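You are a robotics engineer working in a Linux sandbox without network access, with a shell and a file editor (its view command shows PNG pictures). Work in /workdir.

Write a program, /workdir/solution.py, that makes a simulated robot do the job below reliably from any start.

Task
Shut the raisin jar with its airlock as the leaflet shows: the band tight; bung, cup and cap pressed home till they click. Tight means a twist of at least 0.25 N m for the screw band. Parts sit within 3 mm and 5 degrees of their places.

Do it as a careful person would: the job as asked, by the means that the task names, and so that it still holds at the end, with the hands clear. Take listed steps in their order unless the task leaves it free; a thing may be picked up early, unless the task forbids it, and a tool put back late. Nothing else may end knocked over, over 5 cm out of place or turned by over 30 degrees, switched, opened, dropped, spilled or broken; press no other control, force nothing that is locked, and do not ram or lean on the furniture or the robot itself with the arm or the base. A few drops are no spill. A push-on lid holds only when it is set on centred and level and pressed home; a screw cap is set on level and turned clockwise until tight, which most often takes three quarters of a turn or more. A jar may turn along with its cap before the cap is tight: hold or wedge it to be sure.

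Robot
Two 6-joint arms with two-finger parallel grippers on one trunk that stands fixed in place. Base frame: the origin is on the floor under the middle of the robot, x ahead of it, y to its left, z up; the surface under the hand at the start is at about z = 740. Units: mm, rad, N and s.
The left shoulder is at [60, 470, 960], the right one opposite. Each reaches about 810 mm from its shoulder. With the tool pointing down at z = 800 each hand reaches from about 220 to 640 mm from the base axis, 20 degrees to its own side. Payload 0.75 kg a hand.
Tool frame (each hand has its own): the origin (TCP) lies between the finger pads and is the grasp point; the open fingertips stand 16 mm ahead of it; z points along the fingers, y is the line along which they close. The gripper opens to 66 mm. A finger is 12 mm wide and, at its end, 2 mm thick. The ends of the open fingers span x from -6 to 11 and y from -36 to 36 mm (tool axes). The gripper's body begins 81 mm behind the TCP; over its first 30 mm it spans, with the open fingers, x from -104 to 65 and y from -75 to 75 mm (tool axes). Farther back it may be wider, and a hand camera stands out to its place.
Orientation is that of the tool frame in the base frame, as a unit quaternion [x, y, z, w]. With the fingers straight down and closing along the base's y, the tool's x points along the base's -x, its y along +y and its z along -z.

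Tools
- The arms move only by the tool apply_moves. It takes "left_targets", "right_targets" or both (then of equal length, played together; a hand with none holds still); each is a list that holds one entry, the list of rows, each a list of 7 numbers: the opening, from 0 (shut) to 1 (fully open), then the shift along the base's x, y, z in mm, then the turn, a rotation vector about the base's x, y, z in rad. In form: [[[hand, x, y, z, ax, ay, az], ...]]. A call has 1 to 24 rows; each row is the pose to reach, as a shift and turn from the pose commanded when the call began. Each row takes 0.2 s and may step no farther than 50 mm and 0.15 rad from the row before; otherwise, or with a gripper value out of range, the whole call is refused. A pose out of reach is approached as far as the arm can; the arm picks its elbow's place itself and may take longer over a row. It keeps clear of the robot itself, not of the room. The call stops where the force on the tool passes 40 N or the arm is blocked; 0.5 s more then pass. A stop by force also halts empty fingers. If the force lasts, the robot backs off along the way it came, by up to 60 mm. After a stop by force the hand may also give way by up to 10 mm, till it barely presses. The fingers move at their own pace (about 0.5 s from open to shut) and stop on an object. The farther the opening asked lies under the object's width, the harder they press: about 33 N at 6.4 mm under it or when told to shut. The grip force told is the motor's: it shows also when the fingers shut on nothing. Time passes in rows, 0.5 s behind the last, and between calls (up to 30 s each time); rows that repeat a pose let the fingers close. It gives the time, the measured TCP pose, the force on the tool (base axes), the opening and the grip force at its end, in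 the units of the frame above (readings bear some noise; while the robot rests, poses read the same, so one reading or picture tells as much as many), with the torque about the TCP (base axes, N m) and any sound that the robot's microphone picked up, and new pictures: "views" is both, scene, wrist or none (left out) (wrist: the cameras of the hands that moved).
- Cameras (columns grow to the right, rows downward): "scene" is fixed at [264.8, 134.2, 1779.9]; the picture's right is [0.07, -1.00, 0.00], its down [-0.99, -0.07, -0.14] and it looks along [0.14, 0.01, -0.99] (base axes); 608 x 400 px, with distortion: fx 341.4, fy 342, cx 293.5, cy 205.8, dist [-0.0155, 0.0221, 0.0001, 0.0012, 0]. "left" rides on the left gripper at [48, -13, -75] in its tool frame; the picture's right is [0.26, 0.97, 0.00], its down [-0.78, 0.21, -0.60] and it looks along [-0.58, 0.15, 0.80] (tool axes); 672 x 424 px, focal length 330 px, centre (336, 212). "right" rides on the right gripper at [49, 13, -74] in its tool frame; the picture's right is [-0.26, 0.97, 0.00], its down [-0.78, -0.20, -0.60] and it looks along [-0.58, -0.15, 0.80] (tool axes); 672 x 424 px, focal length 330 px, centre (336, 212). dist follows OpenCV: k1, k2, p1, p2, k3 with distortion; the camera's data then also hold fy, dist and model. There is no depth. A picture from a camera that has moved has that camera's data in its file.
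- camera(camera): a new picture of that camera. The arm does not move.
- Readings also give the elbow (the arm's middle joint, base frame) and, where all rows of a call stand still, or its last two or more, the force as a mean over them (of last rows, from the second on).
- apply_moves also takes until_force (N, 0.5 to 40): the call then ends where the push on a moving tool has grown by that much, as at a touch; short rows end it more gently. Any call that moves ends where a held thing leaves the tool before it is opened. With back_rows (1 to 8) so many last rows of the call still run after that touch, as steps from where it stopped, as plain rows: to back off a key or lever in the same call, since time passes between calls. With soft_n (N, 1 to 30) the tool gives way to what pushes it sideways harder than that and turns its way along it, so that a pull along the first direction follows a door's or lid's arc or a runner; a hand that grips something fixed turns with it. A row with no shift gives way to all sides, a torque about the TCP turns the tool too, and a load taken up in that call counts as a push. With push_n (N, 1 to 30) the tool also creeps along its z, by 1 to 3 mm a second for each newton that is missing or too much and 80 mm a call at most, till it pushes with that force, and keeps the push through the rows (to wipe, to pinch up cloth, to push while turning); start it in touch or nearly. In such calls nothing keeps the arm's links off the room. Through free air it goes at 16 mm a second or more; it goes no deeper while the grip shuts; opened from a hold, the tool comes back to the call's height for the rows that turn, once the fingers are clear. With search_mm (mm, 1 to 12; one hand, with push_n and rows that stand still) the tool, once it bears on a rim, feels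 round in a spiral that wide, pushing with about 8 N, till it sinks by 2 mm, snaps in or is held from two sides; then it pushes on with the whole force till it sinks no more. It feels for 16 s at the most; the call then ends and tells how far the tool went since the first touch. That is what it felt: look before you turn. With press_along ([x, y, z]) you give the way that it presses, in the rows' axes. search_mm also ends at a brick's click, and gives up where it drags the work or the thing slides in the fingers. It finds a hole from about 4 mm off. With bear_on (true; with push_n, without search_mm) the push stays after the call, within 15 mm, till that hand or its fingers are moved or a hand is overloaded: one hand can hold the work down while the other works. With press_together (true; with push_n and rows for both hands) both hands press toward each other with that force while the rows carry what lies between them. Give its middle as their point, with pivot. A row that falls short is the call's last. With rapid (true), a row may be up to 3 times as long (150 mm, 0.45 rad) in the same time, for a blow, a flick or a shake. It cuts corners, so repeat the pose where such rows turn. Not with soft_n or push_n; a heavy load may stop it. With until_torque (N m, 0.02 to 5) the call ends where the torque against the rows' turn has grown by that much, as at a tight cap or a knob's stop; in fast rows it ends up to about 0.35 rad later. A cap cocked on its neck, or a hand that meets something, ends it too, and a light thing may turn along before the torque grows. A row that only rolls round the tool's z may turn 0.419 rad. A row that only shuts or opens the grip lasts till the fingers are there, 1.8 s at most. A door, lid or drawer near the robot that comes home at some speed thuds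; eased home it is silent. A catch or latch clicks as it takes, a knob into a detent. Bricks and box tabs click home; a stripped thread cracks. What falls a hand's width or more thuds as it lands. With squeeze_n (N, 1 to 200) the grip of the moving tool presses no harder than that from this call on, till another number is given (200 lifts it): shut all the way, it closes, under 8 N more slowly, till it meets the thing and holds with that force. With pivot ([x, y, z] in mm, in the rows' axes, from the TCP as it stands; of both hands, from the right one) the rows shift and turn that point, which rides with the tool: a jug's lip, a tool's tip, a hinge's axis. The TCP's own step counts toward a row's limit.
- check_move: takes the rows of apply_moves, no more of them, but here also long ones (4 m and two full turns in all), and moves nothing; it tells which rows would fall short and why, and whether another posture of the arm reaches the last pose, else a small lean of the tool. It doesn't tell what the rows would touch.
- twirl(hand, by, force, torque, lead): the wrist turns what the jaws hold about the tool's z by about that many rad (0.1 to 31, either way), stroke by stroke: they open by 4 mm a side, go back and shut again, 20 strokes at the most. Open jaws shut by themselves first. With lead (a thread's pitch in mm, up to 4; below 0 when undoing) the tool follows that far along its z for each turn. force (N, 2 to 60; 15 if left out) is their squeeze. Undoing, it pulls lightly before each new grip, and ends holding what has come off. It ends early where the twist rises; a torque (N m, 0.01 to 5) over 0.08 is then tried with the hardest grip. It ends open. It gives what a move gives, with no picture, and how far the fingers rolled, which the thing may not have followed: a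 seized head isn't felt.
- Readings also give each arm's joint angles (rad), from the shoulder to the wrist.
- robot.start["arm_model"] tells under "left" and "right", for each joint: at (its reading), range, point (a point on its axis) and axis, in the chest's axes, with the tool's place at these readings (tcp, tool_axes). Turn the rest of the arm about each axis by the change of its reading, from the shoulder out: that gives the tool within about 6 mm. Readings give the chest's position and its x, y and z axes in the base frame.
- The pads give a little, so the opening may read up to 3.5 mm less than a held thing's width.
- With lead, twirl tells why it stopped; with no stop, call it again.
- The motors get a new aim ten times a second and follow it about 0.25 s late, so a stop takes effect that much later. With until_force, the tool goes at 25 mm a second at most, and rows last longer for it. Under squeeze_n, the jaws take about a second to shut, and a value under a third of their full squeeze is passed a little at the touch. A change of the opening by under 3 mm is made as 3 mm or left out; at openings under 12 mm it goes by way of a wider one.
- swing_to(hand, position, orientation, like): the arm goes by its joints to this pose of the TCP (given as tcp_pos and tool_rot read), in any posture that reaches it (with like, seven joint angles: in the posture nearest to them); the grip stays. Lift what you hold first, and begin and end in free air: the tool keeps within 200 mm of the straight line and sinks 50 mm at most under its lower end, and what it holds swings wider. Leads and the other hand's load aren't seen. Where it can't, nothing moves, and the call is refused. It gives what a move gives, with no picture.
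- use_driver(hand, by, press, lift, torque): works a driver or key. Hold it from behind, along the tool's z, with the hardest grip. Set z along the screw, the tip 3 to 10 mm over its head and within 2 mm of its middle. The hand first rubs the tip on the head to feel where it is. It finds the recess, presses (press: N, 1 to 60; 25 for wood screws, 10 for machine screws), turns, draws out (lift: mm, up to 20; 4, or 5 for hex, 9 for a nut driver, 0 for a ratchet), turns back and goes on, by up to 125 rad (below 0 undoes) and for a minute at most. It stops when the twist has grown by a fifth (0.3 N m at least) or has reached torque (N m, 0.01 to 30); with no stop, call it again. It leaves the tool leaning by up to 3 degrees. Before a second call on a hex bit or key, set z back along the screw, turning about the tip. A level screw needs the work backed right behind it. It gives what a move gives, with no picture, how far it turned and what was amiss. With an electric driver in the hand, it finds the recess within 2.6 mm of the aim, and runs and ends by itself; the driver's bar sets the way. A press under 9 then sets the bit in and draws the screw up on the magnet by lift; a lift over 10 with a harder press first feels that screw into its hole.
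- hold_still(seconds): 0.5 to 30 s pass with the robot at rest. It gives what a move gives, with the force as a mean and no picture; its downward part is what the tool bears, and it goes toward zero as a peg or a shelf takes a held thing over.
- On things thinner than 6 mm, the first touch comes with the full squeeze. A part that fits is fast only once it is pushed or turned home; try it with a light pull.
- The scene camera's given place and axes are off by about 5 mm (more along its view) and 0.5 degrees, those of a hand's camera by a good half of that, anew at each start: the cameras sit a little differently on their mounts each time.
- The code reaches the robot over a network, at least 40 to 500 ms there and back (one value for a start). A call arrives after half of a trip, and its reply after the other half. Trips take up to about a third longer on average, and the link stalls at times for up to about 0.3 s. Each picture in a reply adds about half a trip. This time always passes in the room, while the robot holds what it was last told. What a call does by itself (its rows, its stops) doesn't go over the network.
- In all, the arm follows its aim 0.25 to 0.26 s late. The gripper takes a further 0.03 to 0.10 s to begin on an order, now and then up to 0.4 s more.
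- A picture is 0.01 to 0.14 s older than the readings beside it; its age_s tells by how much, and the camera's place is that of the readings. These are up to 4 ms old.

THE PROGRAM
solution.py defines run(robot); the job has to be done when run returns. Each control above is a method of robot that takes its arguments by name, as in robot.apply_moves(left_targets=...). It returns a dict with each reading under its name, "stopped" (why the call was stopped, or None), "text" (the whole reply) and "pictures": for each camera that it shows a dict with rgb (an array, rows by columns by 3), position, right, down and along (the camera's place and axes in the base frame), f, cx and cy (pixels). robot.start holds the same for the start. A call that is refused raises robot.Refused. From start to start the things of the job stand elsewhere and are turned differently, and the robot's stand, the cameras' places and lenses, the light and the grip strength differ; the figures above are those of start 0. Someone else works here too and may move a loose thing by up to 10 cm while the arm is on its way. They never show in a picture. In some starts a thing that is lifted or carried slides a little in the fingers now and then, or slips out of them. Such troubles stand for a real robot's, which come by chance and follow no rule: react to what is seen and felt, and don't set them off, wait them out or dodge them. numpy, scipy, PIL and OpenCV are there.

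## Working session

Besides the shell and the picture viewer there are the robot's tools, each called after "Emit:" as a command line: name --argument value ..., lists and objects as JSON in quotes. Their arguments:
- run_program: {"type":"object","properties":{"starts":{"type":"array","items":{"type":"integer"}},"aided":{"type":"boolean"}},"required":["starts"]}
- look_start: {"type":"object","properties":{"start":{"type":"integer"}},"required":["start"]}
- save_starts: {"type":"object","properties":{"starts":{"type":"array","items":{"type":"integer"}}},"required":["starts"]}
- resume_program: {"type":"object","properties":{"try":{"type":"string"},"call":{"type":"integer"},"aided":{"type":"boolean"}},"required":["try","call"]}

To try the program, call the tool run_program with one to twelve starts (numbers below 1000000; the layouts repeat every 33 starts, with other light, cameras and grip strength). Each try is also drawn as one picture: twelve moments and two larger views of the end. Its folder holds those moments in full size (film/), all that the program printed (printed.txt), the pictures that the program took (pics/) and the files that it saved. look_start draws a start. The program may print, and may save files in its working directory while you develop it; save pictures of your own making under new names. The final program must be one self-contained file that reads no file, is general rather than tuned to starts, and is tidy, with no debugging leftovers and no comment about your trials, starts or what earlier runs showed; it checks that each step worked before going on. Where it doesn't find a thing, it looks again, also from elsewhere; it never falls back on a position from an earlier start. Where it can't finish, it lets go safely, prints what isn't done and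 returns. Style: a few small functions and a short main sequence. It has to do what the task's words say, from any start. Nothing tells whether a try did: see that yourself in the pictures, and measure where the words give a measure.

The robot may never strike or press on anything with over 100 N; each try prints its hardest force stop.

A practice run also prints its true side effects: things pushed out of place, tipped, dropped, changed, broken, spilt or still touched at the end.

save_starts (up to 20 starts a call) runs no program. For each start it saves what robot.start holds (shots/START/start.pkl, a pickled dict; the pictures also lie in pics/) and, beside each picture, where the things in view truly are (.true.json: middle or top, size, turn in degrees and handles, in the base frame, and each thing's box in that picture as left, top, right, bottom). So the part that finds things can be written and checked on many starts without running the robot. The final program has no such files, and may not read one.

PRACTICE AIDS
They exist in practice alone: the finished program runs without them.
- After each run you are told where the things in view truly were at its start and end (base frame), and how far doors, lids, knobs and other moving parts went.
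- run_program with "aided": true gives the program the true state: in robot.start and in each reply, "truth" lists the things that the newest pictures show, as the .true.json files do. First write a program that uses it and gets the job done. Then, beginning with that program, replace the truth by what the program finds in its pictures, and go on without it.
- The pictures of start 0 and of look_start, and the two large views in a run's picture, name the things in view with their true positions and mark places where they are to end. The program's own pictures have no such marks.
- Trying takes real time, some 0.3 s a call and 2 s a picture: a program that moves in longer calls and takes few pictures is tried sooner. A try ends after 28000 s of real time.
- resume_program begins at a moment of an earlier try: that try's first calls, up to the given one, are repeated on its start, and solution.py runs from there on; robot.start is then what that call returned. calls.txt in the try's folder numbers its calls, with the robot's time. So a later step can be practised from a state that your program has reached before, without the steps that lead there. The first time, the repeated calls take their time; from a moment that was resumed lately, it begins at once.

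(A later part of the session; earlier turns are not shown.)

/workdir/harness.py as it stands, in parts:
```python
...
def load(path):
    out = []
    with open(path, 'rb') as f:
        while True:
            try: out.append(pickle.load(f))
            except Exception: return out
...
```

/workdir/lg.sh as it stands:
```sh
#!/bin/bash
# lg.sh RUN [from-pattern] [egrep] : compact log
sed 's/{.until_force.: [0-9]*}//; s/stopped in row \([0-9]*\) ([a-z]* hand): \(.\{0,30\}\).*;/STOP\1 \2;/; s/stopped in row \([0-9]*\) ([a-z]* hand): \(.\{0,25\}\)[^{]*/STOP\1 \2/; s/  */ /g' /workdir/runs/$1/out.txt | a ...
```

```bash
cd /workdir; ls runs | tail -8; W=200 ./lg.sh 024_start0 "PICK cup" . | head -70
```

```text
023_start5
023_start6
024_start0
024_start101
024_start130
024_start3
024_start5
024_start6
[421] PICK cup 66 left q [-0.67, 1.46, 0.44, -0.55, 0.51, 0.54] tilt 48 yz -8 skew -15
[425] settle t745.6 err [-1. 0.6 -4.6] 0.5deg
[426] fit cup r15 [568.6 1.4 753.1] d [-7.5 -1.3 -5.2] ax [0.71, -0.7, -0.02] q0.25 <cup 618,-35 z740-772 yaw-40 tilt90>
[426] fit cup r15 [562.7 4.8 752.5] d [-6.4 9.9 -5.3] ax [0.73, -0.68, -0.0] q0.27 <cup 618,-35 z740-772 yaw-40 tilt90>
[426] fit cup r15 [566.1 -17.3 749.8] d [ 2.2 -3.3 -7.6] ax [0.9, -0.44, -0.0] q0.16 <cup 618,-35 z740-772 yaw-40 tilt90>
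[426] fit cup r15 [638.4 -66.8 752.1] d [-7.9 7.1 -4.8] ax [-0.72, 0.69, 0.01] q0.49 <cup 618,-35 z740-772 yaw-40 tilt90>
[426] fit cup r15 [639.2 -66.1 752.2] d [-14.1 0.1 -5. ] ax [-0.73, 0.68, 0.0] q0.41 <cup 618,-35 z740-772 yaw-40 tilt90>
[426] fit cup r15 [651.2 -48.4 753.1] d [-7.3 8.8 -4.6] ax [-0.9, 0.43, -0.0] q0.16 <cup 618,-35 z740-772 yaw-40 tilt90>
[428] settle t755.4 err [-0.4 1.4 -1.6] 0.5deg
[429] fit cup r4 [638.2 -66.5 751.3] d [-0.2 0.3 -0.7] ax [-0.72, 0.69, 0.0] q0.46 <cup 618,-35 z740-772 yaw-40 tilt90>
[431] settle t760.2 err [-1.3 0. -1.7] 0.2deg
[432] fit cup r4 [638.1 -66.7 751.7] d [-0.1 -0.2 0.4] ax [-0.72, 0.69, -0.0] q0.47 <cup 618,-35 z740-772 yaw-40 tilt90>
[434] settle t764.8 err [-0.4 1. 2.2] 0.3deg
[435] fit cup r4 [638.7 -66.5 751.9] d [0.5 0.2 0.2] ax [-0.73, 0.69, -0.0] q0.47 <cup 618,-35 z740-772 yaw-40 tilt90>
[436] follow/shift t766.6 [578. 4.4 764. ] aim [578. 4.4 764. ] F [11. -7.2 -5.3] T [0.0, 0.11, -0.04] w53.8 q5 -0.92 STOP3 the force on the tool changed ; the commanded pose now lies on the row's lin
[436] SETBACK the fingers met something by the cup
[442] survey jar:0.72(11) cup:0.54(4) bell:0.56(13) cap:0.75(11) block:0.55(11) <jar 356,132 z740-858 yaw19 tilt0> <band 356,132 z846-867 yaw16 tilt0> <bung 357,132 z867-886 yaw-171 tilt0>
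[442] PICK cup 66 left q [-0.73, 1.44, 0.44, -0.07, 0.46, -0.12] tilt 46 yz -9 skew 0
[446] settle t788.7 err [ 0.7 -1. 1. ] 0.6deg
[447] fit cup r15 [569.6 0.3 754.8] d [-9.5 -2.4 -3.4] ax [0.73, -0.69, -0.01] q0.31 <cup 618,-35 z740-772 yaw-40 tilt90>
[447] fit cup r15 [560.9 4.2 757. ] d [-11.2 9.3 -0.8] ax [0.77, -0.64, -0.01] q0.20 <cup 618,-35 z740-772 yaw-40 tilt90>
[447] fit cup r15 [573.1 -17.3 749.9] d [ 6.1 -3.3 -7.5] ax [0.89, -0.46, -0.0] q0.16 <cup 618,-35 z740-772 yaw-40 tilt90>
[447] fit cup r15 [640.7 -67. 754.3] d [-8.6 6.9 -2.6] ax [-0.73, 0.69, 0.0] q0.50 <cup 618,-35 z740-772 yaw-40 tilt90>
[447] fit cup r15 [641.3 -66.4 754.1] d [-15. -0.3 -3.2] ax [-0.74, 0.68, 0.01] q0.43 <cup 618,-35 z740-772 yaw-40 tilt90>
[447] fit cup r15 [660.8 -60.5 750.8] d [-0.7 -3.4 -6.9] ax [-0.9, 0.44, 0.0] q0.17 <cup 618,-35 z740-772 yaw-40 tilt90>
[448] settle t796.6 err [-0.3 -0.8 -1.6] 0.2deg
[449] fit cup r4 [639.5 -67. 753.3] d [-1.2 -0.1 -1. ] ax [-0.73, 0.69, 0.0] q0.50 <cup 618,-35 z740-772 yaw-40 tilt90>
[450] follow/shift t798.4 [575.5 -1.6 765.1] aim [575.5 -1.6 765.1] F [ 9.3 -8.4 -4. ] T [0.06, 0.12, 0.0] w53.8 q5 -0.34 STOP3 the force on the tool changed ; the commanded pose now lies on the row's
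[450] SETBACK the fingers met something by the cup
[456] survey jar:0.71(13) cup:0.55(4) bell:0.58(13) cap:0.73(11) block:0.55(11) <jar 356,132 z740-858 yaw19 tilt0> <band 356,132 z846-867 yaw16 tilt0> <bung 357,132 z867-886 yaw-171 tilt0>
[456] PICK cup 66 left q [-0.73, 1.44, 0.44, -0.07, 0.46, -0.12] tilt 46 yz -9 skew 0
[460] settle t820.2 err [ 0.1 0.4 -1. ] 0.2deg
[461] fit cup r15 [564.3 4.4 755. ] d [-14.7 1.7 -3.1] ax [0.73, -0.69, -0.0] q0.33 <cup 618,-35 z740-772 yaw-40 tilt90>
[461] fit cup r15 [564.1 4. 755.1] d [-8. 9. -2.7] ax [0.73, -0.68, -0.0] q0.29 <cup 618,-35 z740-772 yaw-40 tilt90>
[461] fit cup r15 [571.8 -17.2 750.8] d [ 4.9 -3.2 -6.6] ax [0.89, -0.46, -0.0] q0.16 <cup 618,-35 z740-772 yaw-40 tilt90>
[461] fit cup r15 [640.2 -67.2 754.7] d [-9.2 6.7 -2.2] ax [-0.73, 0.69, 0.0] q0.50 <cup 618,-35 z740-772 yaw-40 tilt90>
[461] fit cup r15 [640.6 -66.8 754.6] d [-15.7 -0.6 -2.7] ax [-0.73, 0.68, 0.0] q0.47 <cup 618,-35 z740-772 yaw-40 tilt90>
[461] fit cup r15 [647.8 -53. 755.9] d [-13.7 4.2 -1.7] ax [-0.9, 0.43, 0.0] q0.17 <cup 618,-35 z740-772 yaw-40 tilt90>
[462] settle t828.0 err [ 0.9 -0.3 -0.5] 0.3deg
[463] fit cup r4 [640. -66.9 753.4] d [-0.2 0.3 -1.4] ax [-0.73, 0.68, 0.0] q0.49 <cup 618,-35 z740-772 yaw-40 tilt90>
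[464] follow/shift t829.9 [576.2 -1.4 762.2] aim [576.2 -1.4 762.2] F [11.1 -9.4 -5.2] T [0.07, 0.1, -0.04] w53.8 q5 -0.33 STOP3 the force on the tool changed ; the commanded pose now lies on the row'
[464] SETBACK the fingers met something by the cup
[470] survey jar:0.70(11) cup:0.55(4) bell:0.56(13) cap:0.71(11) block:0.52(11) <jar 356,132 z740-858 yaw19 tilt0> <band 356,132 z846-867 yaw16 tilt0> <bung 357,132 z867-886 yaw-171 tilt0>
[470] PICK cup 66 left q [-0.67, 1.47, 0.38, -0.43, 0.56, 0.39] tilt 46 yz -9 skew 0
[474] settle t851.9 err [-0.6 0.3 -0.8] 0.3deg
[475] fit cup r15 [590.2 -1.5 755.5] d [ 2.4 -13.7 -3.1] ax [0.51, -0.86, -0.03] q0.16 <cup 618,-35 z740-772 yaw-40 tilt90>
[475] fit cup r15 [568.7 1. 753.2] d [-10.7 -5. -5.1] ax [0.72, -0.69, -0.02] q0.28 <cup 618,-35 z740-772 yaw-40 tilt90>
[475] fit cup r15 [567.9 1.2 752.7] d [-4.6 2.8 -5.2] ax [0.73, -0.68, -0.01] q0.28 <cup 618,-35 z740-772 yaw-40 tilt90>
[475] fit cup r15 [651.5 -67.5 753.1] d [10.9 9.9 -3.3] ax [-0.51, 0.86, 0.02] q0.15 <cup 618,-35 z740-772 yaw-40 tilt90>
[475] fit cup r15 [639.3 -66.3 752.2] d [-9.7 5. -4.6] ax [-0.72, 0.69, 0.01] q0.46 <cup 618,-35 z740-772 yaw-40 tilt90>
[475] fit cup r15 [639.7 -65.9 752.6] d [-16.3 -2.3 -4.6] ax [-0.73, 0.68, -0.0] q0.43 <cup 618,-35 z740-772 yaw-40 tilt90>
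[476] settle t859.6 err [ 0.5 -0.5 1.4] 0.2deg
[477] fit cup r4 [639.5 -67.1 753.3] d [ 0.3 -0.8 1.1] ax [-0.73, 0.69, 0.0] q0.51 <cup 618,-35 z740-772 yaw-40 tilt90>
[478] follow/shift t861.3 [575.1 -0.2 763.3] aim [575.1 -0.2 763.3] F [11.9 -9. -6.8] T [0.08, 0.1, 0.05] w53.8 q5 -0.35 STOP3 the force on the tool changed ; the commanded pose now lies on the row's 
[478] SETBACK the fingers met something by the cup
[483] END <weight 356,132 z832-855 yaw43 tilt0> <seal 369,115 z852-861 yaw-2 tilt0> <disc 357,132 z855-876 yaw44 tilt0> <band 356,132 z846-867 yaw16 tilt0> <bung 357,132 z867-886 yaw-171 tilt0> <bell 
```

```bash
cd /workdir; cat replay.py pic.py lib.py; ls runs/024_start0 runs/024_start0/film; cat runs/024_start0/printed.txt | tail -20
```

```text
"""replay.py RUN:a,b,c ... [cols size] : draws the recorded fits into tmp/s.png"""
import sys
from lib import *
rest=[a for a in sys.argv[1:] if ':' not in a]; cols=int(rest[0]) if rest else 3; size=int(rest[1]) if len(rest)>1 else 130; ims=[]
if os.path.exists('tmp/s.png'): os.remove('tmp/s.png')
for a in sys.argv[1:]:
    if ':' in a:
        run,calls=a.split(':'); A=fits(run)
        for c in map(int,calls.split(',')):
            fs=[f for f in A if f.call==c]; fs=[max((f for f in fs if f.name==n),key=lambda f:f.pose.quality) for n in dict.fromkeys(f.name for f in fs)]
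            im=crop(fs[0].v(),[outline(f.v(),f.shape,f.pose)[0] for f in fs],size,2,'',1); im=cv2.resize(im,(400,400),interpolation=cv2.INTER_AREA)
            cv2.putText(im,f"{run[-7:]} {c} "+' '.join(f'{f.name}:{f.pose.quality:.2f}' for f in fs),(3,14),0,.45,(255,255,0)); ims.append(im)
grid(ims,'tmp/s.png',cols); print('ok')
"""pic.py RUN:call,call ... [cols scale] -> tmp/s.png"""
import sys,harness,cv2,numpy as np
from vis import grid
ims=[]; rest=[a for a in sys.argv[1:] if ':' not in a]; cols=int(rest[0]) if rest else 2; sc=float(rest[1]) if len(rest)>1 else .8
for a in sys.argv[1:]:
    if ':' in a:
        run,c=a.split(':'); T=harness.load(f'runs/{run}/tape.pkl')
        for i in map(int,c.split(',')):
            while not T[i][2]['pictures']: i+=1
            k,p=next(iter(harness.unpack(T[i][2])['pictures'].items())); im=cv2.resize(p['rgb'] if k=='scene' else p['rgb'][::-1,::-1],(int(672*sc),int(424*sc)),interpolation=cv2.INTER_AREA); cv2.putText(im,f'{run} {i}',(3,14),0,.5,(255,255,0)); ims.append(im)
grid(ims,'tmp/s.png',cols); print('ok')
import pickle,os,harness,numpy as np,cv2
from vis import grid
exec(open('/workdir/tmp/clean.py').read())
np.set_printoptions(precision=1,suppress=True,linewidth=200)
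class F:
    """one recorded fit"""
    def __init__(s,d,raw,run):
        s.__dict__.update(d); s.raw=raw; s.run=run; s.pose=Pose(*s.pose); s.guess=Pose(*s.guess); s.shape=Shape(*s.shape)
    def v(s):
        v=View.__new__(View); v.__dict__.update(s.raw); v.rgb=cv2.imdecode(v.rgb,1); v.open=cv2.imdecode(v.open,0)
        v.log=cv2.GaussianBlur(np.log(v.rgb.astype(np.float32)+20),(0,0),.8); v.solids=[(t,Pose(*p)) for t,p in s.solids]; return v
def fits(run):
    out=[]; path=f'runs/{run}/fits.pkl'
    for d in harness.load(path if os.path.exists(path) else f'tmp/{run}.fits'):
        if d['view']: raw=d['view']
        out.append(F(d,raw,run))
    return out
def draw(v,Ps,sc=2):
    im=cv2.resize(v.rgb,None,fx=sc,fy=sc,interpolation=cv2.INTER_CUBIC)
    for k,Pt in enumerate(Ps):
        for q in (v.project(Pt)+.5)*sc-.5: cv2.circle(im,tuple(np.int32(q*16)),18,[(255,0,255),(0,255,255),(0,255,0)][k%3],-1,cv2.LINE_AA,4)
    return im
def crop(v,Ps,size=110,sc=3,label='',aspect=.7):
    im=draw(v,Ps,sc); c=np.clip(v.project(np.vstack(Ps)).mean(0),0,[671,423])*sc; c=c.astype(int); s=int(size*sc); w=int(s*aspect)
    im=cv2.copyMakeBorder(im,s,s,s,s,0)[c[1]:c[1]+2*s,c[0]+s-w:c[0]+s+w][::-1,::-1].copy(); cv2.putText(im,label,(3,14),0,.5,(255,255,0)); return im
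runs/024_start0:
calls.txt
film
film.png
fits.pkl
out.txt
pics
printed.txt
solution.py
tape.pkl

runs/024_start0/film:
00_0s.png
01_45s.png
02_78s.png
03_122s.png
04_185s.png
05_244s.png
06_363s.png
07_462s.png
08_573s.png
09_684s.png
10_775s.png
11_872s.png
the fingers met something by the cup
the fingers met something by the cup
the fingers met something by the cup
the fingers met something by the cup
```

```bash
cd /workdir; python3 pic.py 024_start0:447,449,463,456 2 1.0
```

```text
ok
```

View /workdir/tmp/s.png

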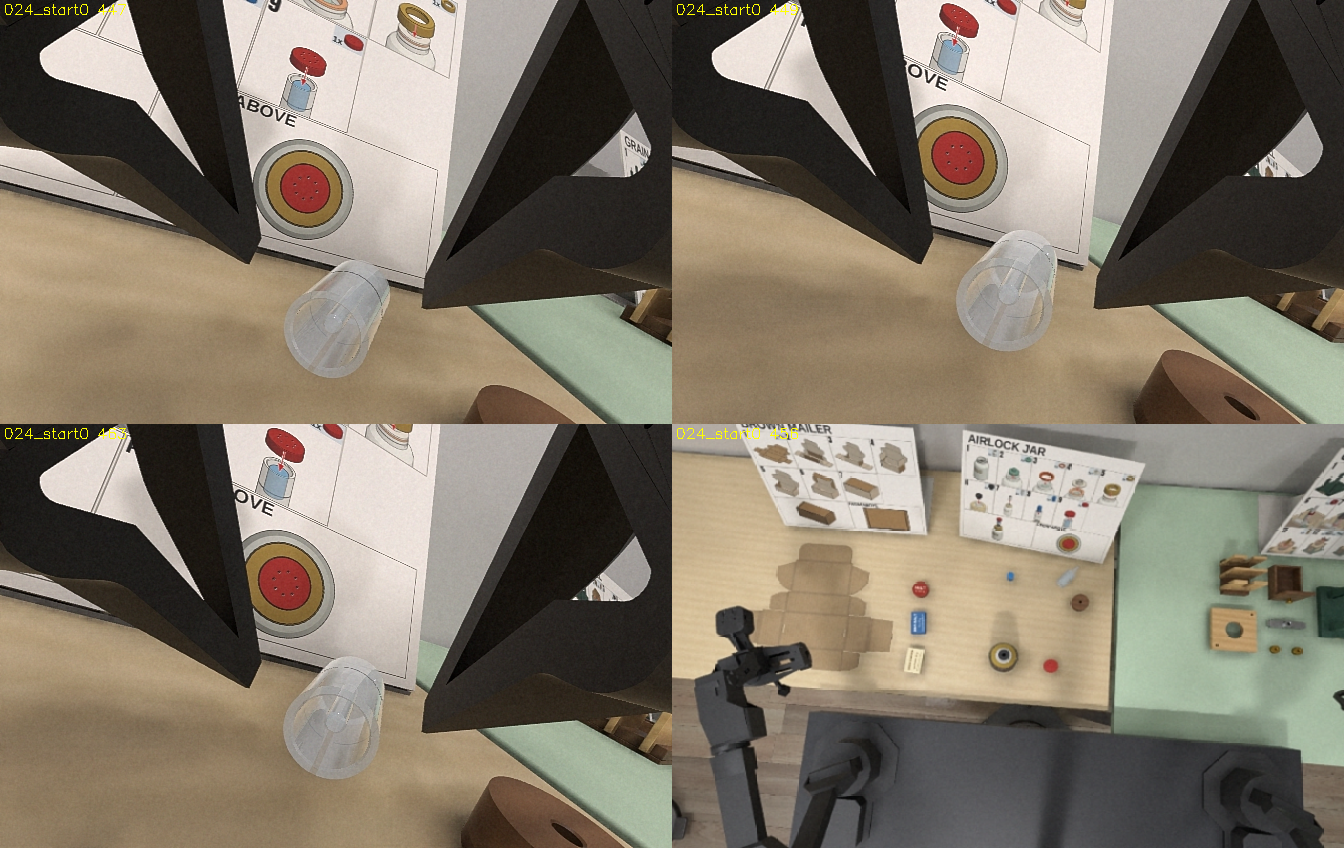

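```bash
cd /workdir; cat > tp.py <<'E'
import sys,harness,numpy as np
run=sys.argv[1]; a,b=map(int,sys.argv[2:4]); T=harness.load(f'runs/{run}/tape.pkl')
for i in range(a,min(b+1,len(T))):
    n,k,r=T[i]; s=k.get('hand') or ('left' if 'left_targets' in k else 'right' if 'right_targets' in k else k.get('camera'))
    if s not in('left','right'): print(i,n,s); continue
    rows=k.get(s+'_targets'); print(i,n,s,'t',r['time_s'],r[s+'_tcp_pos'],'F',r[s+'_force'],'w',r[s+'_gripper_width'],'q',r[s+'_joint angles'],rows and (len(rows[0]),np.round(rows[0][-1],2).tolist()),{x:y for x,y in k.items() if 'targets' not in x and x not in('hand','camera','position','orientation','like')},r.get('stopped') or '',r.get('heard') or '')
E
python3 tp.py 024_start0 448 451; echo; W=220 ./lg.sh 024_start130 "PICK cup" "PICK|SETBACK|STOP|survey|settle" | head -40
```

```text
448 apply_moves left t 796.6 [578.2, -3.7, 779.5] F [1.2, -2.6, 2.1] w 53.8 q [0.698, 1.073, 0.0, 0.951, 0.428, 0.363, -0.34] (7, [0.82, 7.51, -2.46, -14.37, -0.03, 0.02, -0.13]) {}  

[390] PICK cup 13 right q [0.54, 1.46, 0.37, 0.43, 0.67, 0.81] tilt 41 yz 38 skew -15
[394] settle t620.1 err [ 0.7 0. -1.8] 0.3deg
[397] settle t627.2 err [2.2 1. 4.6] 0.8deg
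[399] settle t629.3 err [0.4 0.5 2.4] 0.5deg
[402] settle t633.4 err [ 1.1 -0.4 1.1] 0.2deg
[407] SETBACK the fingers missed the cup
[413] survey jar:0.40(4) cup:0.62(17) bell:0.85(6) cap:0.54(9) block:0.58(8) <jar 497,303 z740-858 yaw100 tilt0> <band 497,303 z846-867 yaw60 tilt0> <bung 497,303 z867-886 yaw-123 tilt0>
[413] PICK cup 13 right q [0.54, 1.46, 0.37, 0.43, 0.67, 0.81] tilt 41 yz 38 skew -15
[417] settle t661.1 err [ 0.9 -1.2 4.1] 0.6deg
[419] settle t666.1 err [ 0.1 0.5 -0.3] 0.4deg
[421] follow/shift t667.6 [636.8 -65.2 770. ] aim [636.8 -65.2 770. ] F [13.9 7.5 -4.6] T [-0.08, 0.06, 0.0] w28.9 q5 0.69 STOP3 the force on the tool changed ; the commanded pose now lies on the row's line, as far along
[421] SETBACK the fingers met something by the cup
[427] survey jar:0.41(4) cup:0.63(17) bell:0.88(6) cap:0.53(5) block:0.58(6) <jar 497,303 z740-858 yaw100 tilt0> <band 497,303 z846-867 yaw60 tilt0> <bung 497,303 z867-886 yaw-123 tilt0>
[427] PICK cup 13 right q [0.54, 1.46, 0.37, 0.43, 0.67, 0.81] tilt 41 yz 38 skew -15
[431] settle t689.1 err [-1.1 0.1 1.1] 0.2deg
[434] settle t696.3 err [1.2 0.8 4.2] 0.4deg
[436] settle t698.4 err [0.5 0.1 2.4] 0.5deg
[438] settle t700.5 err [ 0.4 -0.1 1. ] 0.2deg
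[440] follow/shift t701.9 [637.8 -65.2 766. ] aim [637.8 -65.2 766. ] F [16.3 9. -5.1] T [-0.06, 0.1, 0.0] w30.0 q5 0.69 STOP3 the force on the tool changed ; the commanded pose now lies on the row's line, as far along a
[440] SETBACK the fingers met something by the cup
[446] survey jar:0.43(4) cup:0.62(17) bell:0.87(6) cap:0.54(5) block:0.59(8) <jar 497,303 z740-858 yaw100 tilt0> <band 497,303 z846-867 yaw60 tilt0> <bung 497,303 z867-886 yaw-123 tilt0>
[446] PICK cup 13 right q [0.54, 1.46, 0.37, 0.43, 0.67, 0.81] tilt 41 yz 38 skew -15
[450] settle t723.4 err [-0.7 -0.2 -1. ] 0.3deg
[452] settle t728.9 err [ 0.4 0.3 -1.4] 0.4deg
[454] follow/shift t730.4 [638.5 -65.1 766.8] aim [638.5 -65.1 766.8] F [15.5 9.1 -4.1] T [-0.08, 0.08, 0.02] w28.9 q5 0.70 STOP3 the force on the tool changed ; the commanded pose now lies on the row's line, as far alon
[454] SETBACK the fingers met something by the cupTraceback (most recent call last):
  File "/workdir/tp.py", line 6, in <module>
    rows=k.get(s+'_targets'); print(i,n,s,'t',r['time_s'],r[s+'_tcp_pos'],'F',r[s+'_force'],'w',r[s+'_gripper_width'],'q',r[s+'_joint angles'],rows and (len(rows[0]),np.round(rows[0][-1],2).tolist()),{x:y for x,y in k.items() if 'targets' not in x and x not in('hand','camera','position','orientation','like')},r.get('stopped') or '',r.get('heard') or '')
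                                              ~^^^^^^^^^^
KeyError: 'time_s'
```

```bash
cd /workdir; W=220 ./lg.sh 024_start101 "site" . | head -70
```

```text
[5] site [470. 42. 740.] -> [360. 40. 740.] left []
[5] PICK jar 111 left q [-0.81, 1.07, 0.65, 0.0, 1.28, -0.02] tilt 8 yz 0 skew 0
[8] settle t15.0 err [-0.1 -1.3 -0.2] 0.2deg
[9] fit jar r15 [454.7 48.7 857.4] d [-15.3 6.7 -0.6] ax [1.6 0.5] q0.39 <jar 455,49 z740-858 yaw17 tilt0>
[10] settle t17.6 err [0.6 1. 0.5] 0.4deg
[11] fit jar r4 [455.7 48.7 856.7] d [ 1. 0. -0.6] ax [1.8 0.5] q0.37 <jar 455,49 z740-858 yaw17 tilt0>
[12] follow/shift t19.3 [454.8 50.8 862.6] aim [459.2 49.8 870.6] F [-3.8 2.6 2.5] T [0.05, 0.08, 0.09] w66.0 q5 0.04 
[13] fit jar r1.5 [456.2 49.1 856.6] d [ 0.6 0.4 -0.2] ax [2.1 0.5] q0.36 <jar 455,49 z740-858 yaw17 tilt0>
[14] jaws/shut_on t20.5 [454.3 49.9 862.3] aim [459.2 49.8 870.6] F [ 5.3 -7.2 7.1] T [-0.05, 0.45, -0.07] w53.3 q5 0.04 {'squeeze_n': 200} 
[14] held [ 16.6 0. 122.4] [ -8.5 0. -56.7] 53.3
[17] follow/shift t28.3 [348. 51.9 862.8] aim [348. 51.9 862.8] F [ 2.3 -1.9 -1.4] T [-0.21, 0.01, -0.08] w53.3 q5 0.21 STOP12 the force on the tool changed ; the commanded pose now lies on the row's line, as far along a
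[17] LET_GO
[23] survey jar:0.61(16) weight:0.65(16) seal:0.94(12) disc:0.93(14) band:0.92(16) bung:0.64(13) cup:0.63(28) bell:0.91(16) cap:0.81(16) block:0.55(12) <jar 349,51 z740-858 yaw17 tilt0>
[23] site [365. 48. 740.] -> [365. 48. 740.] None []
[24] survey jar:0.64(16) weight:0.68(16) seal:0.93(12) disc:0.89(14) band:0.94(16) bung:0.64(10) cup:0.61(34) bell:0.90(16) cap:0.81(16) block:0.59(12) <jar 349,51 z740-858 yaw17 tilt0>
[24] PICK weight 16 left q [-0.7, 0.78, 1.56, -0.0, 0.8, 0.09] tilt 0 yz 0 skew 0
[27] settle t48.8 err [ 1.3 -0.5 0.3] 0.4deg
[28] fit weight r15 [374.4 200.2 739.4] d [-14.1 5.4 -0.2] ax [1.5 0.8] q0.39 <weight 375,202 z740-763 yaw44 tilt0>
[29] settle t51.5 err [-0.5 -0.1 -0. ] 0.3deg
[30] fit weight r4 [374.7 201.2 740.2] d [0.3 1. 0.8] ax [1.6 0.9] q0.45 <weight 375,202 z740-763 yaw44 tilt0>
[31] follow/shift t52.9 [377.3 200. 772.2] aim [380.7 200.2 774.8] F [ 0.3 -1. 2.6] T [0.05, 0.08, 0.15] w40.0 q5 -0.11 
[32] fit weight r1.5 [374.9 201.3 740.2] d [0.2 0.1 0. ] ax [1.6 0.8] q0.39 <weight 375,202 z740-763 yaw44 tilt0>
[33] jaws/shut_on t54.7 [377.8 201.2 771.4] aim [380.7 200.2 774.8] F [-1.4 0.4 4.2] T [-0.12, -0.04, -0.06] w14.3 q5 -0.12 {'squeeze_n': 20} 
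[33] held [ 2.6 0. 31.8] [ 0.1 0. -57.3] 14.3
[33] INSERT
[33] BESIDE
[36] settle t60.5 err [-0.9 -0.5 -0.1] 0.4deg
[37] fit weight r4.0 [317.3 15.4 884. ] d [ 0.4 -0.4 -2.2] ax [1.7 0.6] q0.43 <weight 318,15 z881-905 yaw34 tilt1>
[37] fit jar r15 [345.8 53.2 858. ] d [-16.2 11.2 0.6] ax [ 1.6 -0.2] q0.41 <jar 349,51 z740-858 yaw17 tilt0>
[40] settle t66.4 err [-0.4 1.1 -1.2] 0.2deg
[41] fit weight r1.0 [345.9 53.9 864.6] d [ 0. -0. -0.1] ax [ 1.5 -0.5] q0.55 <weight 346,54 z862-886 yaw34 tilt1>
[41] fit jar r3 [349. 50.7 858.3] d [ 3.2 -2.4 0.3] ax [ 1.4 -0.1] q0.39 <jar 349,51 z740-858 yaw17 tilt0>
[41] BOTH weight rel [ -3.2 3.1 135.5] true [ -3. 3. 134.] err [-0.2 -0.1 1.5] tilt 0.4/1 q 0.55 0.39 z 898.7
[42] settle t68.5 err [ 0.1 -0.2 -0.6] 0.2deg
[43] fit weight r1.0 [349.7 50.1 865.9] d [-0.1 0. 0. ] ax [ 1.6 -0. ] q0.44 <weight 350,50 z864-887 yaw34 tilt0>
[43] fit weight r4.0 [349.6 50.2 866.1] d [-0.1 0.1 0.2] ax [ 1.7 -0.3] q0.46 <weight 350,50 z864-887 yaw34 tilt0>
[43] fit jar r3 [348.4 50.8 858.3] d [-0.6 0. 0. ] ax [1.2 0.1] q0.38 <jar 349,51 z740-858 yaw17 tilt0>
[43] BOTH weight rel [ 1.1 -0.6 137.1] true [ 1. -1. 136.] err [-0.2 0.3 1.1] tilt 0.6/0 q 0.46 0.38 z 900.0
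[45] follow/settle t72.8 [352.1 49.3 899.6] aim [352.1 49.3 899.6] F [-0.6 -0.4 3.2] T [0.05, -0.03, 0.03] w0.0 q5 -0.09 STOP6 the held thing left the tool; ; the commanded pose is now the measured one'}
[45] SETBACK the left arm was stopped on its way
[51] survey jar:0.42(13) weight:0.11(36) seal:0.94(12) disc:0.93(14) band:0.92(16) bung:0.61(10) cup:0.63(28) bell:0.91(16) cap:0.79(15) block:0.58(12) <jar 349,51 z740-858 yaw17 tilt0>
[51] SET_ASIDE weight
[51] SETBACK the weight cannot be reached
[52] survey jar:0.44(13) weight:0.12(37) seal:0.93(12) disc:0.92(14) band:0.93(16) bung:0.64(13) cup:0.63(27) bell:0.91(16) cap:0.80(15) block:0.58(12) <jar 349,51 z740-858 yaw17 tilt0>
[52] SET_ASIDE weight
[52] SETBACK the weight cannot be reached
[53] survey jar:0.42(13) weight:0.12(37) seal:0.96(12) disc:0.92(13) band:0.93(16) bung:0.64(13) cup:0.62(28) bell:0.90(16) cap:0.82(16) block:0.59(12) <jar 349,51 z740-858 yaw17 tilt0>
[53] SET_ASIDE weight
[53] SETBACK the weight cannot be reached
[53] END <weight 347,51 z832-855 yaw43 tilt0> <seal 525,245 z740-749 yaw-23 tilt0> <disc 617,178 z740-761 yaw139 tilt0> <band 404,-59 z740-761 yaw69 tilt0> <bung 566,101 z740-759 yaw-102 tilt0> <bell 371,-181 z740-770 ya
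```

```bash
cd /workdir; grep -l "held thing left" runs/*/out.txt runs/*/calls.txt 2>/dev/null; W=220 ./lg.sh 024_start5 "PICK weight" "PICK|SETBACK|STOP|survey|DOWN|fit jar r15|Error|site" | head -70
```

```text
runs/024_start101/out.txt
[31] PICK weight 16 left q [-1.25, 0.95, 1.3, 0.55, 0.84, -1.6] tilt 24 yz 0 skew 0
[47] fit jar r15 [371.1 71.3 858.2] d [ 9.1 -6.7 -3. ] ax [-0.8 -2.8] q0.31 <jar 363,73 z740-858 yaw-25 tilt0>
[64] survey jar:0.34(8) seal:0.72(3) disc:0.84(5) band:0.88(5) bung:0.82(5) cup:0.70(15) bell:0.89(2) cap:0.88(5) block:0.82(4) <jar 363,73 z740-858 yaw-25 tilt0> <weight 365,73 z832-855 yaw141 tilt0>
[64] PICK seal 4.5 right q [0.85, 1.08, 1.01, -0.01, 0.91, 0.07] tilt 8 yz 0 skew 0
[78] fit jar r15 [355.1 79.7 857.3] d [-0.9 10.7 -4.4] ax [ 1.1 -3.3] q0.29 <jar 363,73 z740-858 yaw-25 tilt0>
[80] SETBACK the jar is not where it was
[84] follow/shift t179.2 [339.9 31.8 762.3] aim [339.9 31.8 762.3] F [-1.1 -3.4 0.8] T [0.08, -0.07, 0.07] w7.7 q5 1.02 STOP10 the force on the tool changed ; the commanded pose now lies on the row's line, as far along a
[90] survey jar:0.32(8) seal:0.39(5) disc:0.83(5) band:0.85(5) bung:0.83(2) cup:0.70(15) bell:0.89(2) cap:0.80(5) block:0.79(4) <jar 385,105 z740-858 yaw-26 tilt0> <weight 385,102 z832-855 yaw139 tilt0>
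[90] PICK seal 4.5 left q [-1.2, 1.2, 0.88, 0.43, 1.45, -2.38] tilt 32 yz 0 skew 0
[105] fit jar r15 [391.6 101.8 859.5] d [14.6 -3.2 -3.9] ax [-0.3 -2.4] q0.32 <jar 385,105 z740-858 yaw-26 tilt0>
[117] follow/shift t250.2 [396.5 124.6 874. ] aim [396.5 124.6 874. ] F [-1.9 2.3 1.1] T [-0.09, -0.06, 0.02] w7.9 q5 0.14 STOP6 the force on the tool changed ; the commanded pose now lies on the row's line, as far along
[123] survey jar:0.72(8) disc:0.84(5) band:0.87(5) bung:0.81(2) cup:0.71(15) bell:0.89(2) cap:0.81(5) block:0.81(4) <jar 385,105 z740-858 yaw-26 tilt0> <weight 385,102 z832-855 yaw139 tilt0> <seal 384,110 z848-874 yaw31 
[128] SETBACK the seal is not to be seen on the jar
[133] survey jar:0.72(8) disc:0.83(5) band:0.86(5) bung:0.82(2) cup:0.71(15) bell:0.91(2) cap:0.81(5) block:0.79(4) <jar 385,105 z740-858 yaw-26 tilt0> <weight 385,102 z832-855 yaw139 tilt0> <seal 384,110 z848-874 yaw31 
[138] DOWN seal tilt 0.1 q0.22 z110.4 <seal 384,110 z848-874 yaw31 tilt14> <jar 385,105 z740-858 yaw-26 tilt0>
[152] DOWN seal tilt 0.9 q0.45 z109.3 <seal 385,106 z852-861 yaw35 tilt0> <jar 385,105 z740-858 yaw-26 tilt0>
[155] survey jar:0.66(5) disc:0.83(5) band:0.87(5) bung:0.85(5) cup:0.70(15) bell:0.90(2) cap:0.82(5) block:0.82(4) <jar 385,105 z740-858 yaw-26 tilt0> <weight 384,104 z832-855 yaw139 tilt0> <seal 385,106 z852-861 yaw35 
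[155] PICK disc 15 left q [-0.57, 1.3, 0.55, 0.01, 1.02, -0.05] tilt 16 yz 0 skew 0
[170] fit jar r15 [393.4 106.1 859.4] d [13.3 1. 2.8] ax [-1.9 -2.1] q0.45 <jar 385,105 z740-858 yaw-26 tilt0>
[176] follow/shift t381.4 [386.1 106.3 891.6] aim [386.1 106.3 891.6] F [-0.4 1.1 -0.1] T [-0.04, -0.08, 0.08] w25.0 q5 0.11 STOP7 the force on the tool changed ; the commanded pose now lies on the row's line, as far alo
[182] survey jar:0.80(5) band:0.87(5) bung:0.81(2) cup:0.71(15) bell:0.90(2) cap:0.81(2) block:0.82(4) <jar 385,105 z740-858 yaw-26 tilt0> <seal 385,106 z852-861 yaw35 tilt0> <disc 384,106 z855-876 yaw-92 tilt0>
[187] DOWN disc tilt 0.5 q0.51 z114.4 <disc 384,106 z855-876 yaw-92 tilt0> <jar 385,105 z740-858 yaw-26 tilt0>
[203] DOWN disc tilt 0.4 q0.49 z114.6 <disc 385,106 z855-876 yaw-92 tilt0> <jar 385,106 z740-858 yaw-26 tilt0>
[206] survey jar:0.81(5) band:0.88(5) bung:0.80(5) cup:0.69(15) bell:0.89(2) cap:0.81(2) block:0.82(4) <jar 385,106 z740-858 yaw-26 tilt0> <seal 385,106 z852-861 yaw35 tilt0> <disc 385,106 z855-876 yaw-92 tilt0>
[206] PICK band 10 left q [-1.08, 1.3, 0.64, -0.2, 0.66, 0.35] tilt 32 yz 0 skew 0
[222] fit jar r15 [391.4 103.2 861. ] d [11. -2.8 6.9] ax [-2.4 -2.6] q0.36 <jar 385,106 z740-858 yaw-26 tilt0>
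[238] survey jar:0.44(4) bung:0.81(5) cup:0.71(15) bell:0.89(2) cap:0.79(5) block:0.82(4) <jar 384,107 z740-858 yaw-26 tilt0> <disc 385,108 z855-876 yaw-91 tilt0> <band 384,107 z852-873 yaw-114 tilt0>
[243] DOWN band tilt 0.1 q0.39 z108.8 <band 384,107 z852-873 yaw-114 tilt0> <jar 384,107 z740-858 yaw-26 tilt0>
[258] DOWN band tilt 1.8 q0.38 z109.9 <band 384,108 z852-873 yaw-147 tilt0> <jar 384,108 z740-858 yaw-26 tilt0>
[275] DOWN band tilt 0.9 q0.39 z107.3 <band 383,116 z850-871 yaw36 tilt0> <jar 383,116 z740-858 yaw-27 tilt0>
[290] DOWN band tilt 0.2 q0.40 z108.5 <band 382,117 z850-871 yaw10 tilt0> <jar 382,117 z740-858 yaw-27 tilt0>
[316] DOWN band tilt 0.1 q0.41 z105.9 <band 382,119 z846-867 yaw61 tilt0> <jar 382,119 z740-858 yaw-28 tilt0>
[331] DOWN band tilt 0.4 q0.43 z107.8 <band 381,125 z846-867 yaw39 tilt0> <jar 381,125 z740-858 yaw-49 tilt0>
[349] survey jar:0.36(5) bung:0.78(5) cup:0.72(15) bell:0.90(2) cap:0.84(5) block:0.83(4) <jar 378,126 z740-858 yaw-74 tilt0> <disc 379,126 z855-876 yaw-140 tilt0> <band 378,126 z846-867 yaw11 tilt0>
[349] PICK bung 16 left q [-1.21, 1.28, 0.62, -0.05, 0.83, 0.12] tilt 24 yz 0 skew 0
[365] fit jar r15 [385.5 125. 860.3] d [10.7 1.8 4.5] ax [-1.2 -2.3] q0.28 <jar 378,126 z740-858 yaw-74 tilt0>
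[374] follow/shift t792.5 [377.2 128.1 894.3] aim [377.2 128.1 894.3] F [-0.5 -1. 0.5] T [-0.07, -0.05, 0.01] w25.2 q5 0.14 STOP8 the force on the tool changed ; the commanded pose now lies on the row's line, as far alon
[380] survey jar:0.38(7) cup:0.71(15) bell:0.90(2) cap:0.84(5) block:0.83(4) <jar 378,126 z740-858 yaw-74 tilt0> <band 378,126 z846-867 yaw11 tilt0> <bung 377,126 z866-893 yaw-173 tilt19>
[385] DOWN bung tilt 0.3 q0.27 z127.6 <bung 377,126 z866-893 yaw-173 tilt19> <jar 378,126 z740-858 yaw-74 tilt0>
[393] follow/shift t830.9 [380. 126.9 902.4] aim [380. 126.9 902.4] F [-0.5 0. 2.2] T [0.02, -0.07, 0.03] w14.2 q5 0.03 STOP5 the force on the tool changed ; the commanded pose now lies on the row's line, as far along as
[402] survey jar:0.38(7) cup:0.71(15) bell:0.90(2) cap:0.83(5) block:0.81(4) <jar 378,126 z740-858 yaw-74 tilt0> <band 378,126 z846-867 yaw11 tilt0> <bung 379,126 z867-886 yaw-173 tilt0>
[402] PICK cup 48 right q [0.49, 1.36, 0.43, 0.04, 1.15, -1.0] tilt 12 yz -9 skew 0
[406] follow/settle t861.5 [ 615.4 -179.8 841.2] aim [ 615.4 -179.8 841.2] F [-4.3 -1.7 -1.4] T [0.06, -0.01, -0.11] w53.8 q5 -1.13 STOP5 the force on the tool passed i; the commanded pose is now the measured one'}
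[406] SETBACK the right arm was stopped on its way
[408] follow/shift t865.2 [ 613.8 -183.5 892.8] aim [ 613.8 -183.5 892.8] F [ 3. 1.2 -1. ] T [0.0, 0.13, -0.03] w63.6 q5 -1.12 STOP4 the force on the tool passed i; the commanded pose is now the measured one'}
[408] SETBACK the right arm was stopped on its way
```

```bash
cd /workdir; W=220 ./lg.sh 024_start6 "PICK bell" "PICK|SETBACK|STOP|survey|DOWN|BOTH|press|END" | head -50; tail -1 runs/024_start6/out.txt; tail -1 runs/024_start3/out.txt
```

```text
[455] PICK bell 24 left q [-1.11, 1.2, 0.72, 0.02, 0.95, -0.07] tilt 16 yz 0 skew 0
[473] BOTH bell rel [ 1.8 -4.4 231.9] true [ 0. -3. 235.] err [ 2.3 0.2 -3.1] tilt 0.2/4 q 0.60 0.28 z 998.5
[477] BOTH bell rel [ -0. -0.3 231.8] true [ -1. 1. 234.] err [ 1.6 -0.3 -2.2] tilt 0.1/3 q 0.62 0.34 z 997.4
[479] BOTH bell rel [ 1.6 1.9 204.3] true [ 1. 3. 206.] err [ 1.2 -0.4 -1.7] tilt 0.3/3 q 0.53 0.42 z 968.7
[484] survey jar:0.64(4) cap:0.98(2) block:0.63(1) <jar 429,141 z740-858 yaw136 tilt0> <cup 429,141 z871-947 yaw-126 tilt0> <bell 430,140 z913-943 yaw175 tilt0>
[484] PICK cap 6 left q [-0.97, 0.97, 1.22, -0.0, 0.96, 1.38] tilt 0 yz 0 skew 0
[504] BOTH cap rel [ 1. -2.9 221. ] true [ 1. -3. 223.] err [-0.1 0.1 -2. ] tilt 0.3/0 q 0.74 0.29 z 974.7
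[508] BOTH cap rel [ 0.2 -0.1 221.6] true [ 0. 0. 223.] err [ 0.3 0.1 -1.4] tilt 0.4/0 q 0.77 0.35 z 974.6
[510] BOTH cap rel [ 0.4 -0.1 204.5] true [ 0. 0. 205.] err [ 0.4 0.2 -0.5] tilt 0.5/0 q 0.75 0.40 z 956.8
[515] survey jar:0.40(2) block:0.62(3) <jar 429,141 z740-858 yaw136 tilt0> <bell 430,140 z913-943 yaw175 tilt0> <cap 429,141 z939-951 yaw145 tilt0>
[516] jaws/press_home t843.3 [ 299.6 559.2 1035.9] aim [ 300. 560. 1040.] F [ 2.1 -1.4 1.3] T [0.05, -0.01, 0.08] w18.4 q5 -0.08 {'squeeze_n': 200} 
[520] DOWN cap tilt 0.9 q0.72 z196.3 <cap 429,141 z939-951 yaw145 tilt0> <jar 429,141 z740-858 yaw136 tilt0>
[525] follow/shift t857.4 [430.7 133.3 966.8] aim [430.7 133.3 966.8] F [-5.1 4. -2.6] T [-0.04, -0.08, 0.05] w18.4 q5 0.08 STOP4 the force on the tool changed ; the commanded pose now lies on the row's line, as far alon
[526] follow/press t859.2 [430.6 134.8 966.5] aim [429.4 135.9 954. ] F [-1. 1.4 7.3] T [0.0, 0.11, 0.04] w18.4 q5 0.08 
[527] follow/press t860.6 [430.8 134.7 966.3] aim [428.4 137.6 945.8] F [ 1. -0.7 14. ] T [-0.15, 0.15, 0.06] w18.4 q5 0.08 
[528] follow/press t862.0 [430.5 135. 966.1] aim [427.4 139.4 937.7] F [-2.5 2.8 19.1] T [-0.24, 0.16, 0.07] w18.4 q5 0.08 
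[529] follow/press t863.1 [430.8 134.8 966. ] aim [426.5 140.9 931.3] F [ 3.6 -2.8 27.2] T [-0.08, 0.42, 0.07] w18.4 q5 0.08 
[530] follow/press t864.3 [430.7 135.2 965.9] aim [425.5 142.5 925. ] F [-2.3 0.8 27.5] T [-0.17, 0.37, 0.13] w18.4 q5 0.08 
[531] follow/press t865.3 [431. 135.1 965.7] aim [424.7 143.7 920.2] F [ 2.2 -3.4 32.7] T [0.0, 0.36, 0.15] w18.4 q5 0.07 
[532] follow/press t866.5 [430.9 135.4 965.6] aim [423.9 145. 915.4] F [-0.2 0.1 36.5] T [-0.3, 0.34, -0.06] w18.4 q5 0.07 
[533] follow/press t869.4 [431. 136. 969.5] aim [430.2 133.2 972.5] F [-3.6 4.8 -3.9] T [-0.09, -0.01, -0.06] w18.4 q5 0.07 
[533] press -> False
[534] SETBACK the cap does not click
[539] survey jar:0.42(2) block:0.63(3) <jar 429,141 z740-858 yaw136 tilt0> <bell 430,140 z913-943 yaw175 tilt0> <cap 429,142 z939-951 yaw145 tilt0>
[540] jaws/press_home t880.8 [ 299.3 559.4 1037.6] aim [ 300. 560. 1040.] F [-0.2 0.4 2.1] T [-0.07, 0.0, 0.0] w18.4 q5 -0.08 {'squeeze_n': 200} 
[544] DOWN cap tilt 1.1 q0.71 z196.2 <cap 429,142 z939-951 yaw145 tilt0> <jar 429,141 z740-858 yaw136 tilt0>
[551] follow/shift t896.5 [430.1 133. 966.5] aim [430.1 133. 966.5] F [-5. 4.5 -3.3] T [-0.06, -0.02, 0.04] w18.4 q5 0.07 STOP5 the force on the tool changed ; the commanded pose now lies on the row's line, as far along 
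[552] follow/press t898.3 [430.6 134. 966.4] aim [428.8 135.6 953.7] F [-1.8 0.7 6.7] T [0.04, 0.09, 0.07] w18.4 q5 0.07 
[553] follow/press t899.7 [430.8 133.9 966.2] aim [427.8 137.3 945.7] F [ 0.4 -0.7 15.4] T [0.0, 0.28, 0.09] w18.4 q5 0.07 
[554] follow/press t901.0 [430.6 134.1 966. ] aim [426.8 139.1 937.6] F [-2.9 1.6 18.5] T [-0.2, 0.15, 0.11] w18.4 q5 0.07 
[555] follow/press t902.2 [430.9 133.9 965.9] aim [425.9 140.6 931.2] F [ 4.6 -3.8 27.3] T [-0.02, 0.41, 0.12] w18.4 q5 0.07 
[556] follow/press t903.4 [430.9 134.3 965.5] aim [424.9 142.2 924.9] F [ 1.7 -2.9 31. ] T [-0.04, 0.37, 0.11] w18.4 q5 0.07 
[557] follow/press t904.5 [431.2 134.2 965.4] aim [424.1 143.5 919.8] F [ 4.1 -4.4 35.7] T [-0.06, 0.55, 0.18] w18.4 q5 0.07 
[558] follow/press t905.5 [431. 134.4 965.3] aim [423.3 144.7 915.1] F [-0.5 -1. 36.8] T [-0.22, 0.4, 0.0] w18.4 q5 0.07 
[559] follow/press t908.5 [430.4 136. 970.2] aim [429.6 132.9 972.2] F [-4.4 4.3 -2.7] T [0.01, 0.0, -0.01] w18.4 q5 0.07 
[559] press -> False
[560] SETBACK the cap does not click
[565] survey jar:0.41(2) block:0.63(3) <jar 429,141 z740-858 yaw136 tilt0> <bell 430,140 z913-943 yaw175 tilt0> <cap 429,142 z939-951 yaw145 tilt0>
[566] jaws/press_home t919.4 [ 299.8 559. 1035.9] aim [ 300. 560. 1040.] F [ 1.4 -0.8 -0.4] T [0.05, -0.05, 0.09] w18.4 q5 -0.07 {'squeeze_n': 200} 
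[570] DOWN cap tilt 1.2 q0.71 z195.9 <cap 429,142 z939-951 yaw145 tilt0> <jar 429,141 z740-858 yaw136 tilt0>
[575] follow/shift t933.1 [431.8 132.3 966.7] aim [431.8 132.3 966.7] F [-1.9 1.8 1.2] T [0.01, -0.05, -0.02] w18.4 q5 0.08 STOP4 the force on the tool changed ; the commanded pose now lies on the row's line, as far alon
[576] follow/press t935.0 [432. 132.1 966.5] aim [430.4 134.9 953.8] F [ 4.1 -4.3 11.9] T [0.08, 0.23, 0.09] w18.4 q5 0.08 
[577] follow/press t936.4 [431.6 132.5 966.3] aim [429.4 136.7 945.6] F [-1.9 2.1 14.2] T [-0.14, 0.11, 0.05] w18.4 q5 0.08 
[578] follow/press t937.8 [431.8 132.4 966.2] aim [428.3 138.6 937.5] F [-1. 1.9 21.2] T [-0.11, 0.28, -0.08] w18.4 q5 0.08 
[579] follow/press t938.9 [431.8 132.5 966.1] aim [427.4 140.1 931.1] F [ 1.5 -1.9 25.7] T [-0.09, 0.33, -0.09] w18.4 q5 0.08 
[580] follow/press t940.1 [431.9 132.4 966. ] aim [426.3 141.7 924.7] F [ 2.6 -3.5 30.6] T [0.03, 0.54, -0.1] w18.4 q5 0.08 
[581] follow/press t941.2 [431.8 132.6 965.9] aim [425.5 143. 919.9] F [-0.2 -0.4 32.4] T [-0.18, 0.4, -0.08] w18.4 q5 0.08 
[582] follow/press t942.2 [432. 132.6 965.8] aim [424.7 144.3 915.2] F [ 2.4 -3.2 37.2] T [-0.01, 0.32, 0.02] w18.4 q5 0.08 
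[583] follow/press t945.2 [431.1 133.6 970.5] aim [431.3 132.2 972.8] F [-5.6 5. -3.1] T [-0.01, -0.11, -0.01] w18.4 q5 0.08 
[583] press -> False
[612] END <weight 429,140 z832-855 yaw-20 tilt0> <seal 430,140 z852-861 yaw-93 tilt0> <disc 429,142 z855-876 yaw-92 tilt0> <band 428,142 z846-867 yaw-140 tilt0> <bung 429,142 z866-885 yaw-130 tilt0> <bell 430,140 z913-943 yaw175 tilt0> <cap 429,142 z939-951 yaw145 tilt0> <block 590,-70 z740-760 yaw-90 tilt0> <cup 429,142 z871-947 yaw-125 tilt0> <jar 428,142 z740-858 yaw136 tilt0>
[494] END <weight 392,-55 z832-855 yaw45 tilt0> <seal 390,-56 z852-861 yaw-68 tilt0> <disc 390,-56 z855-876 yaw-93 tilt0> <band 390,-56 z846-867 yaw-137 tilt0> <bung 390,-56 z867-886 yaw-153 tilt0> <bell 390,-55 z913-943 yaw-71 tilt0> <cap 390,-56 z938-950 yaw-114 tilt0> <block 490,-120 z740-760 yaw-90 tilt0> <cup 390,-56 z871-947 yaw-166 tilt0> <jar 390,-56 z740-858 yaw-62 tilt0>
```

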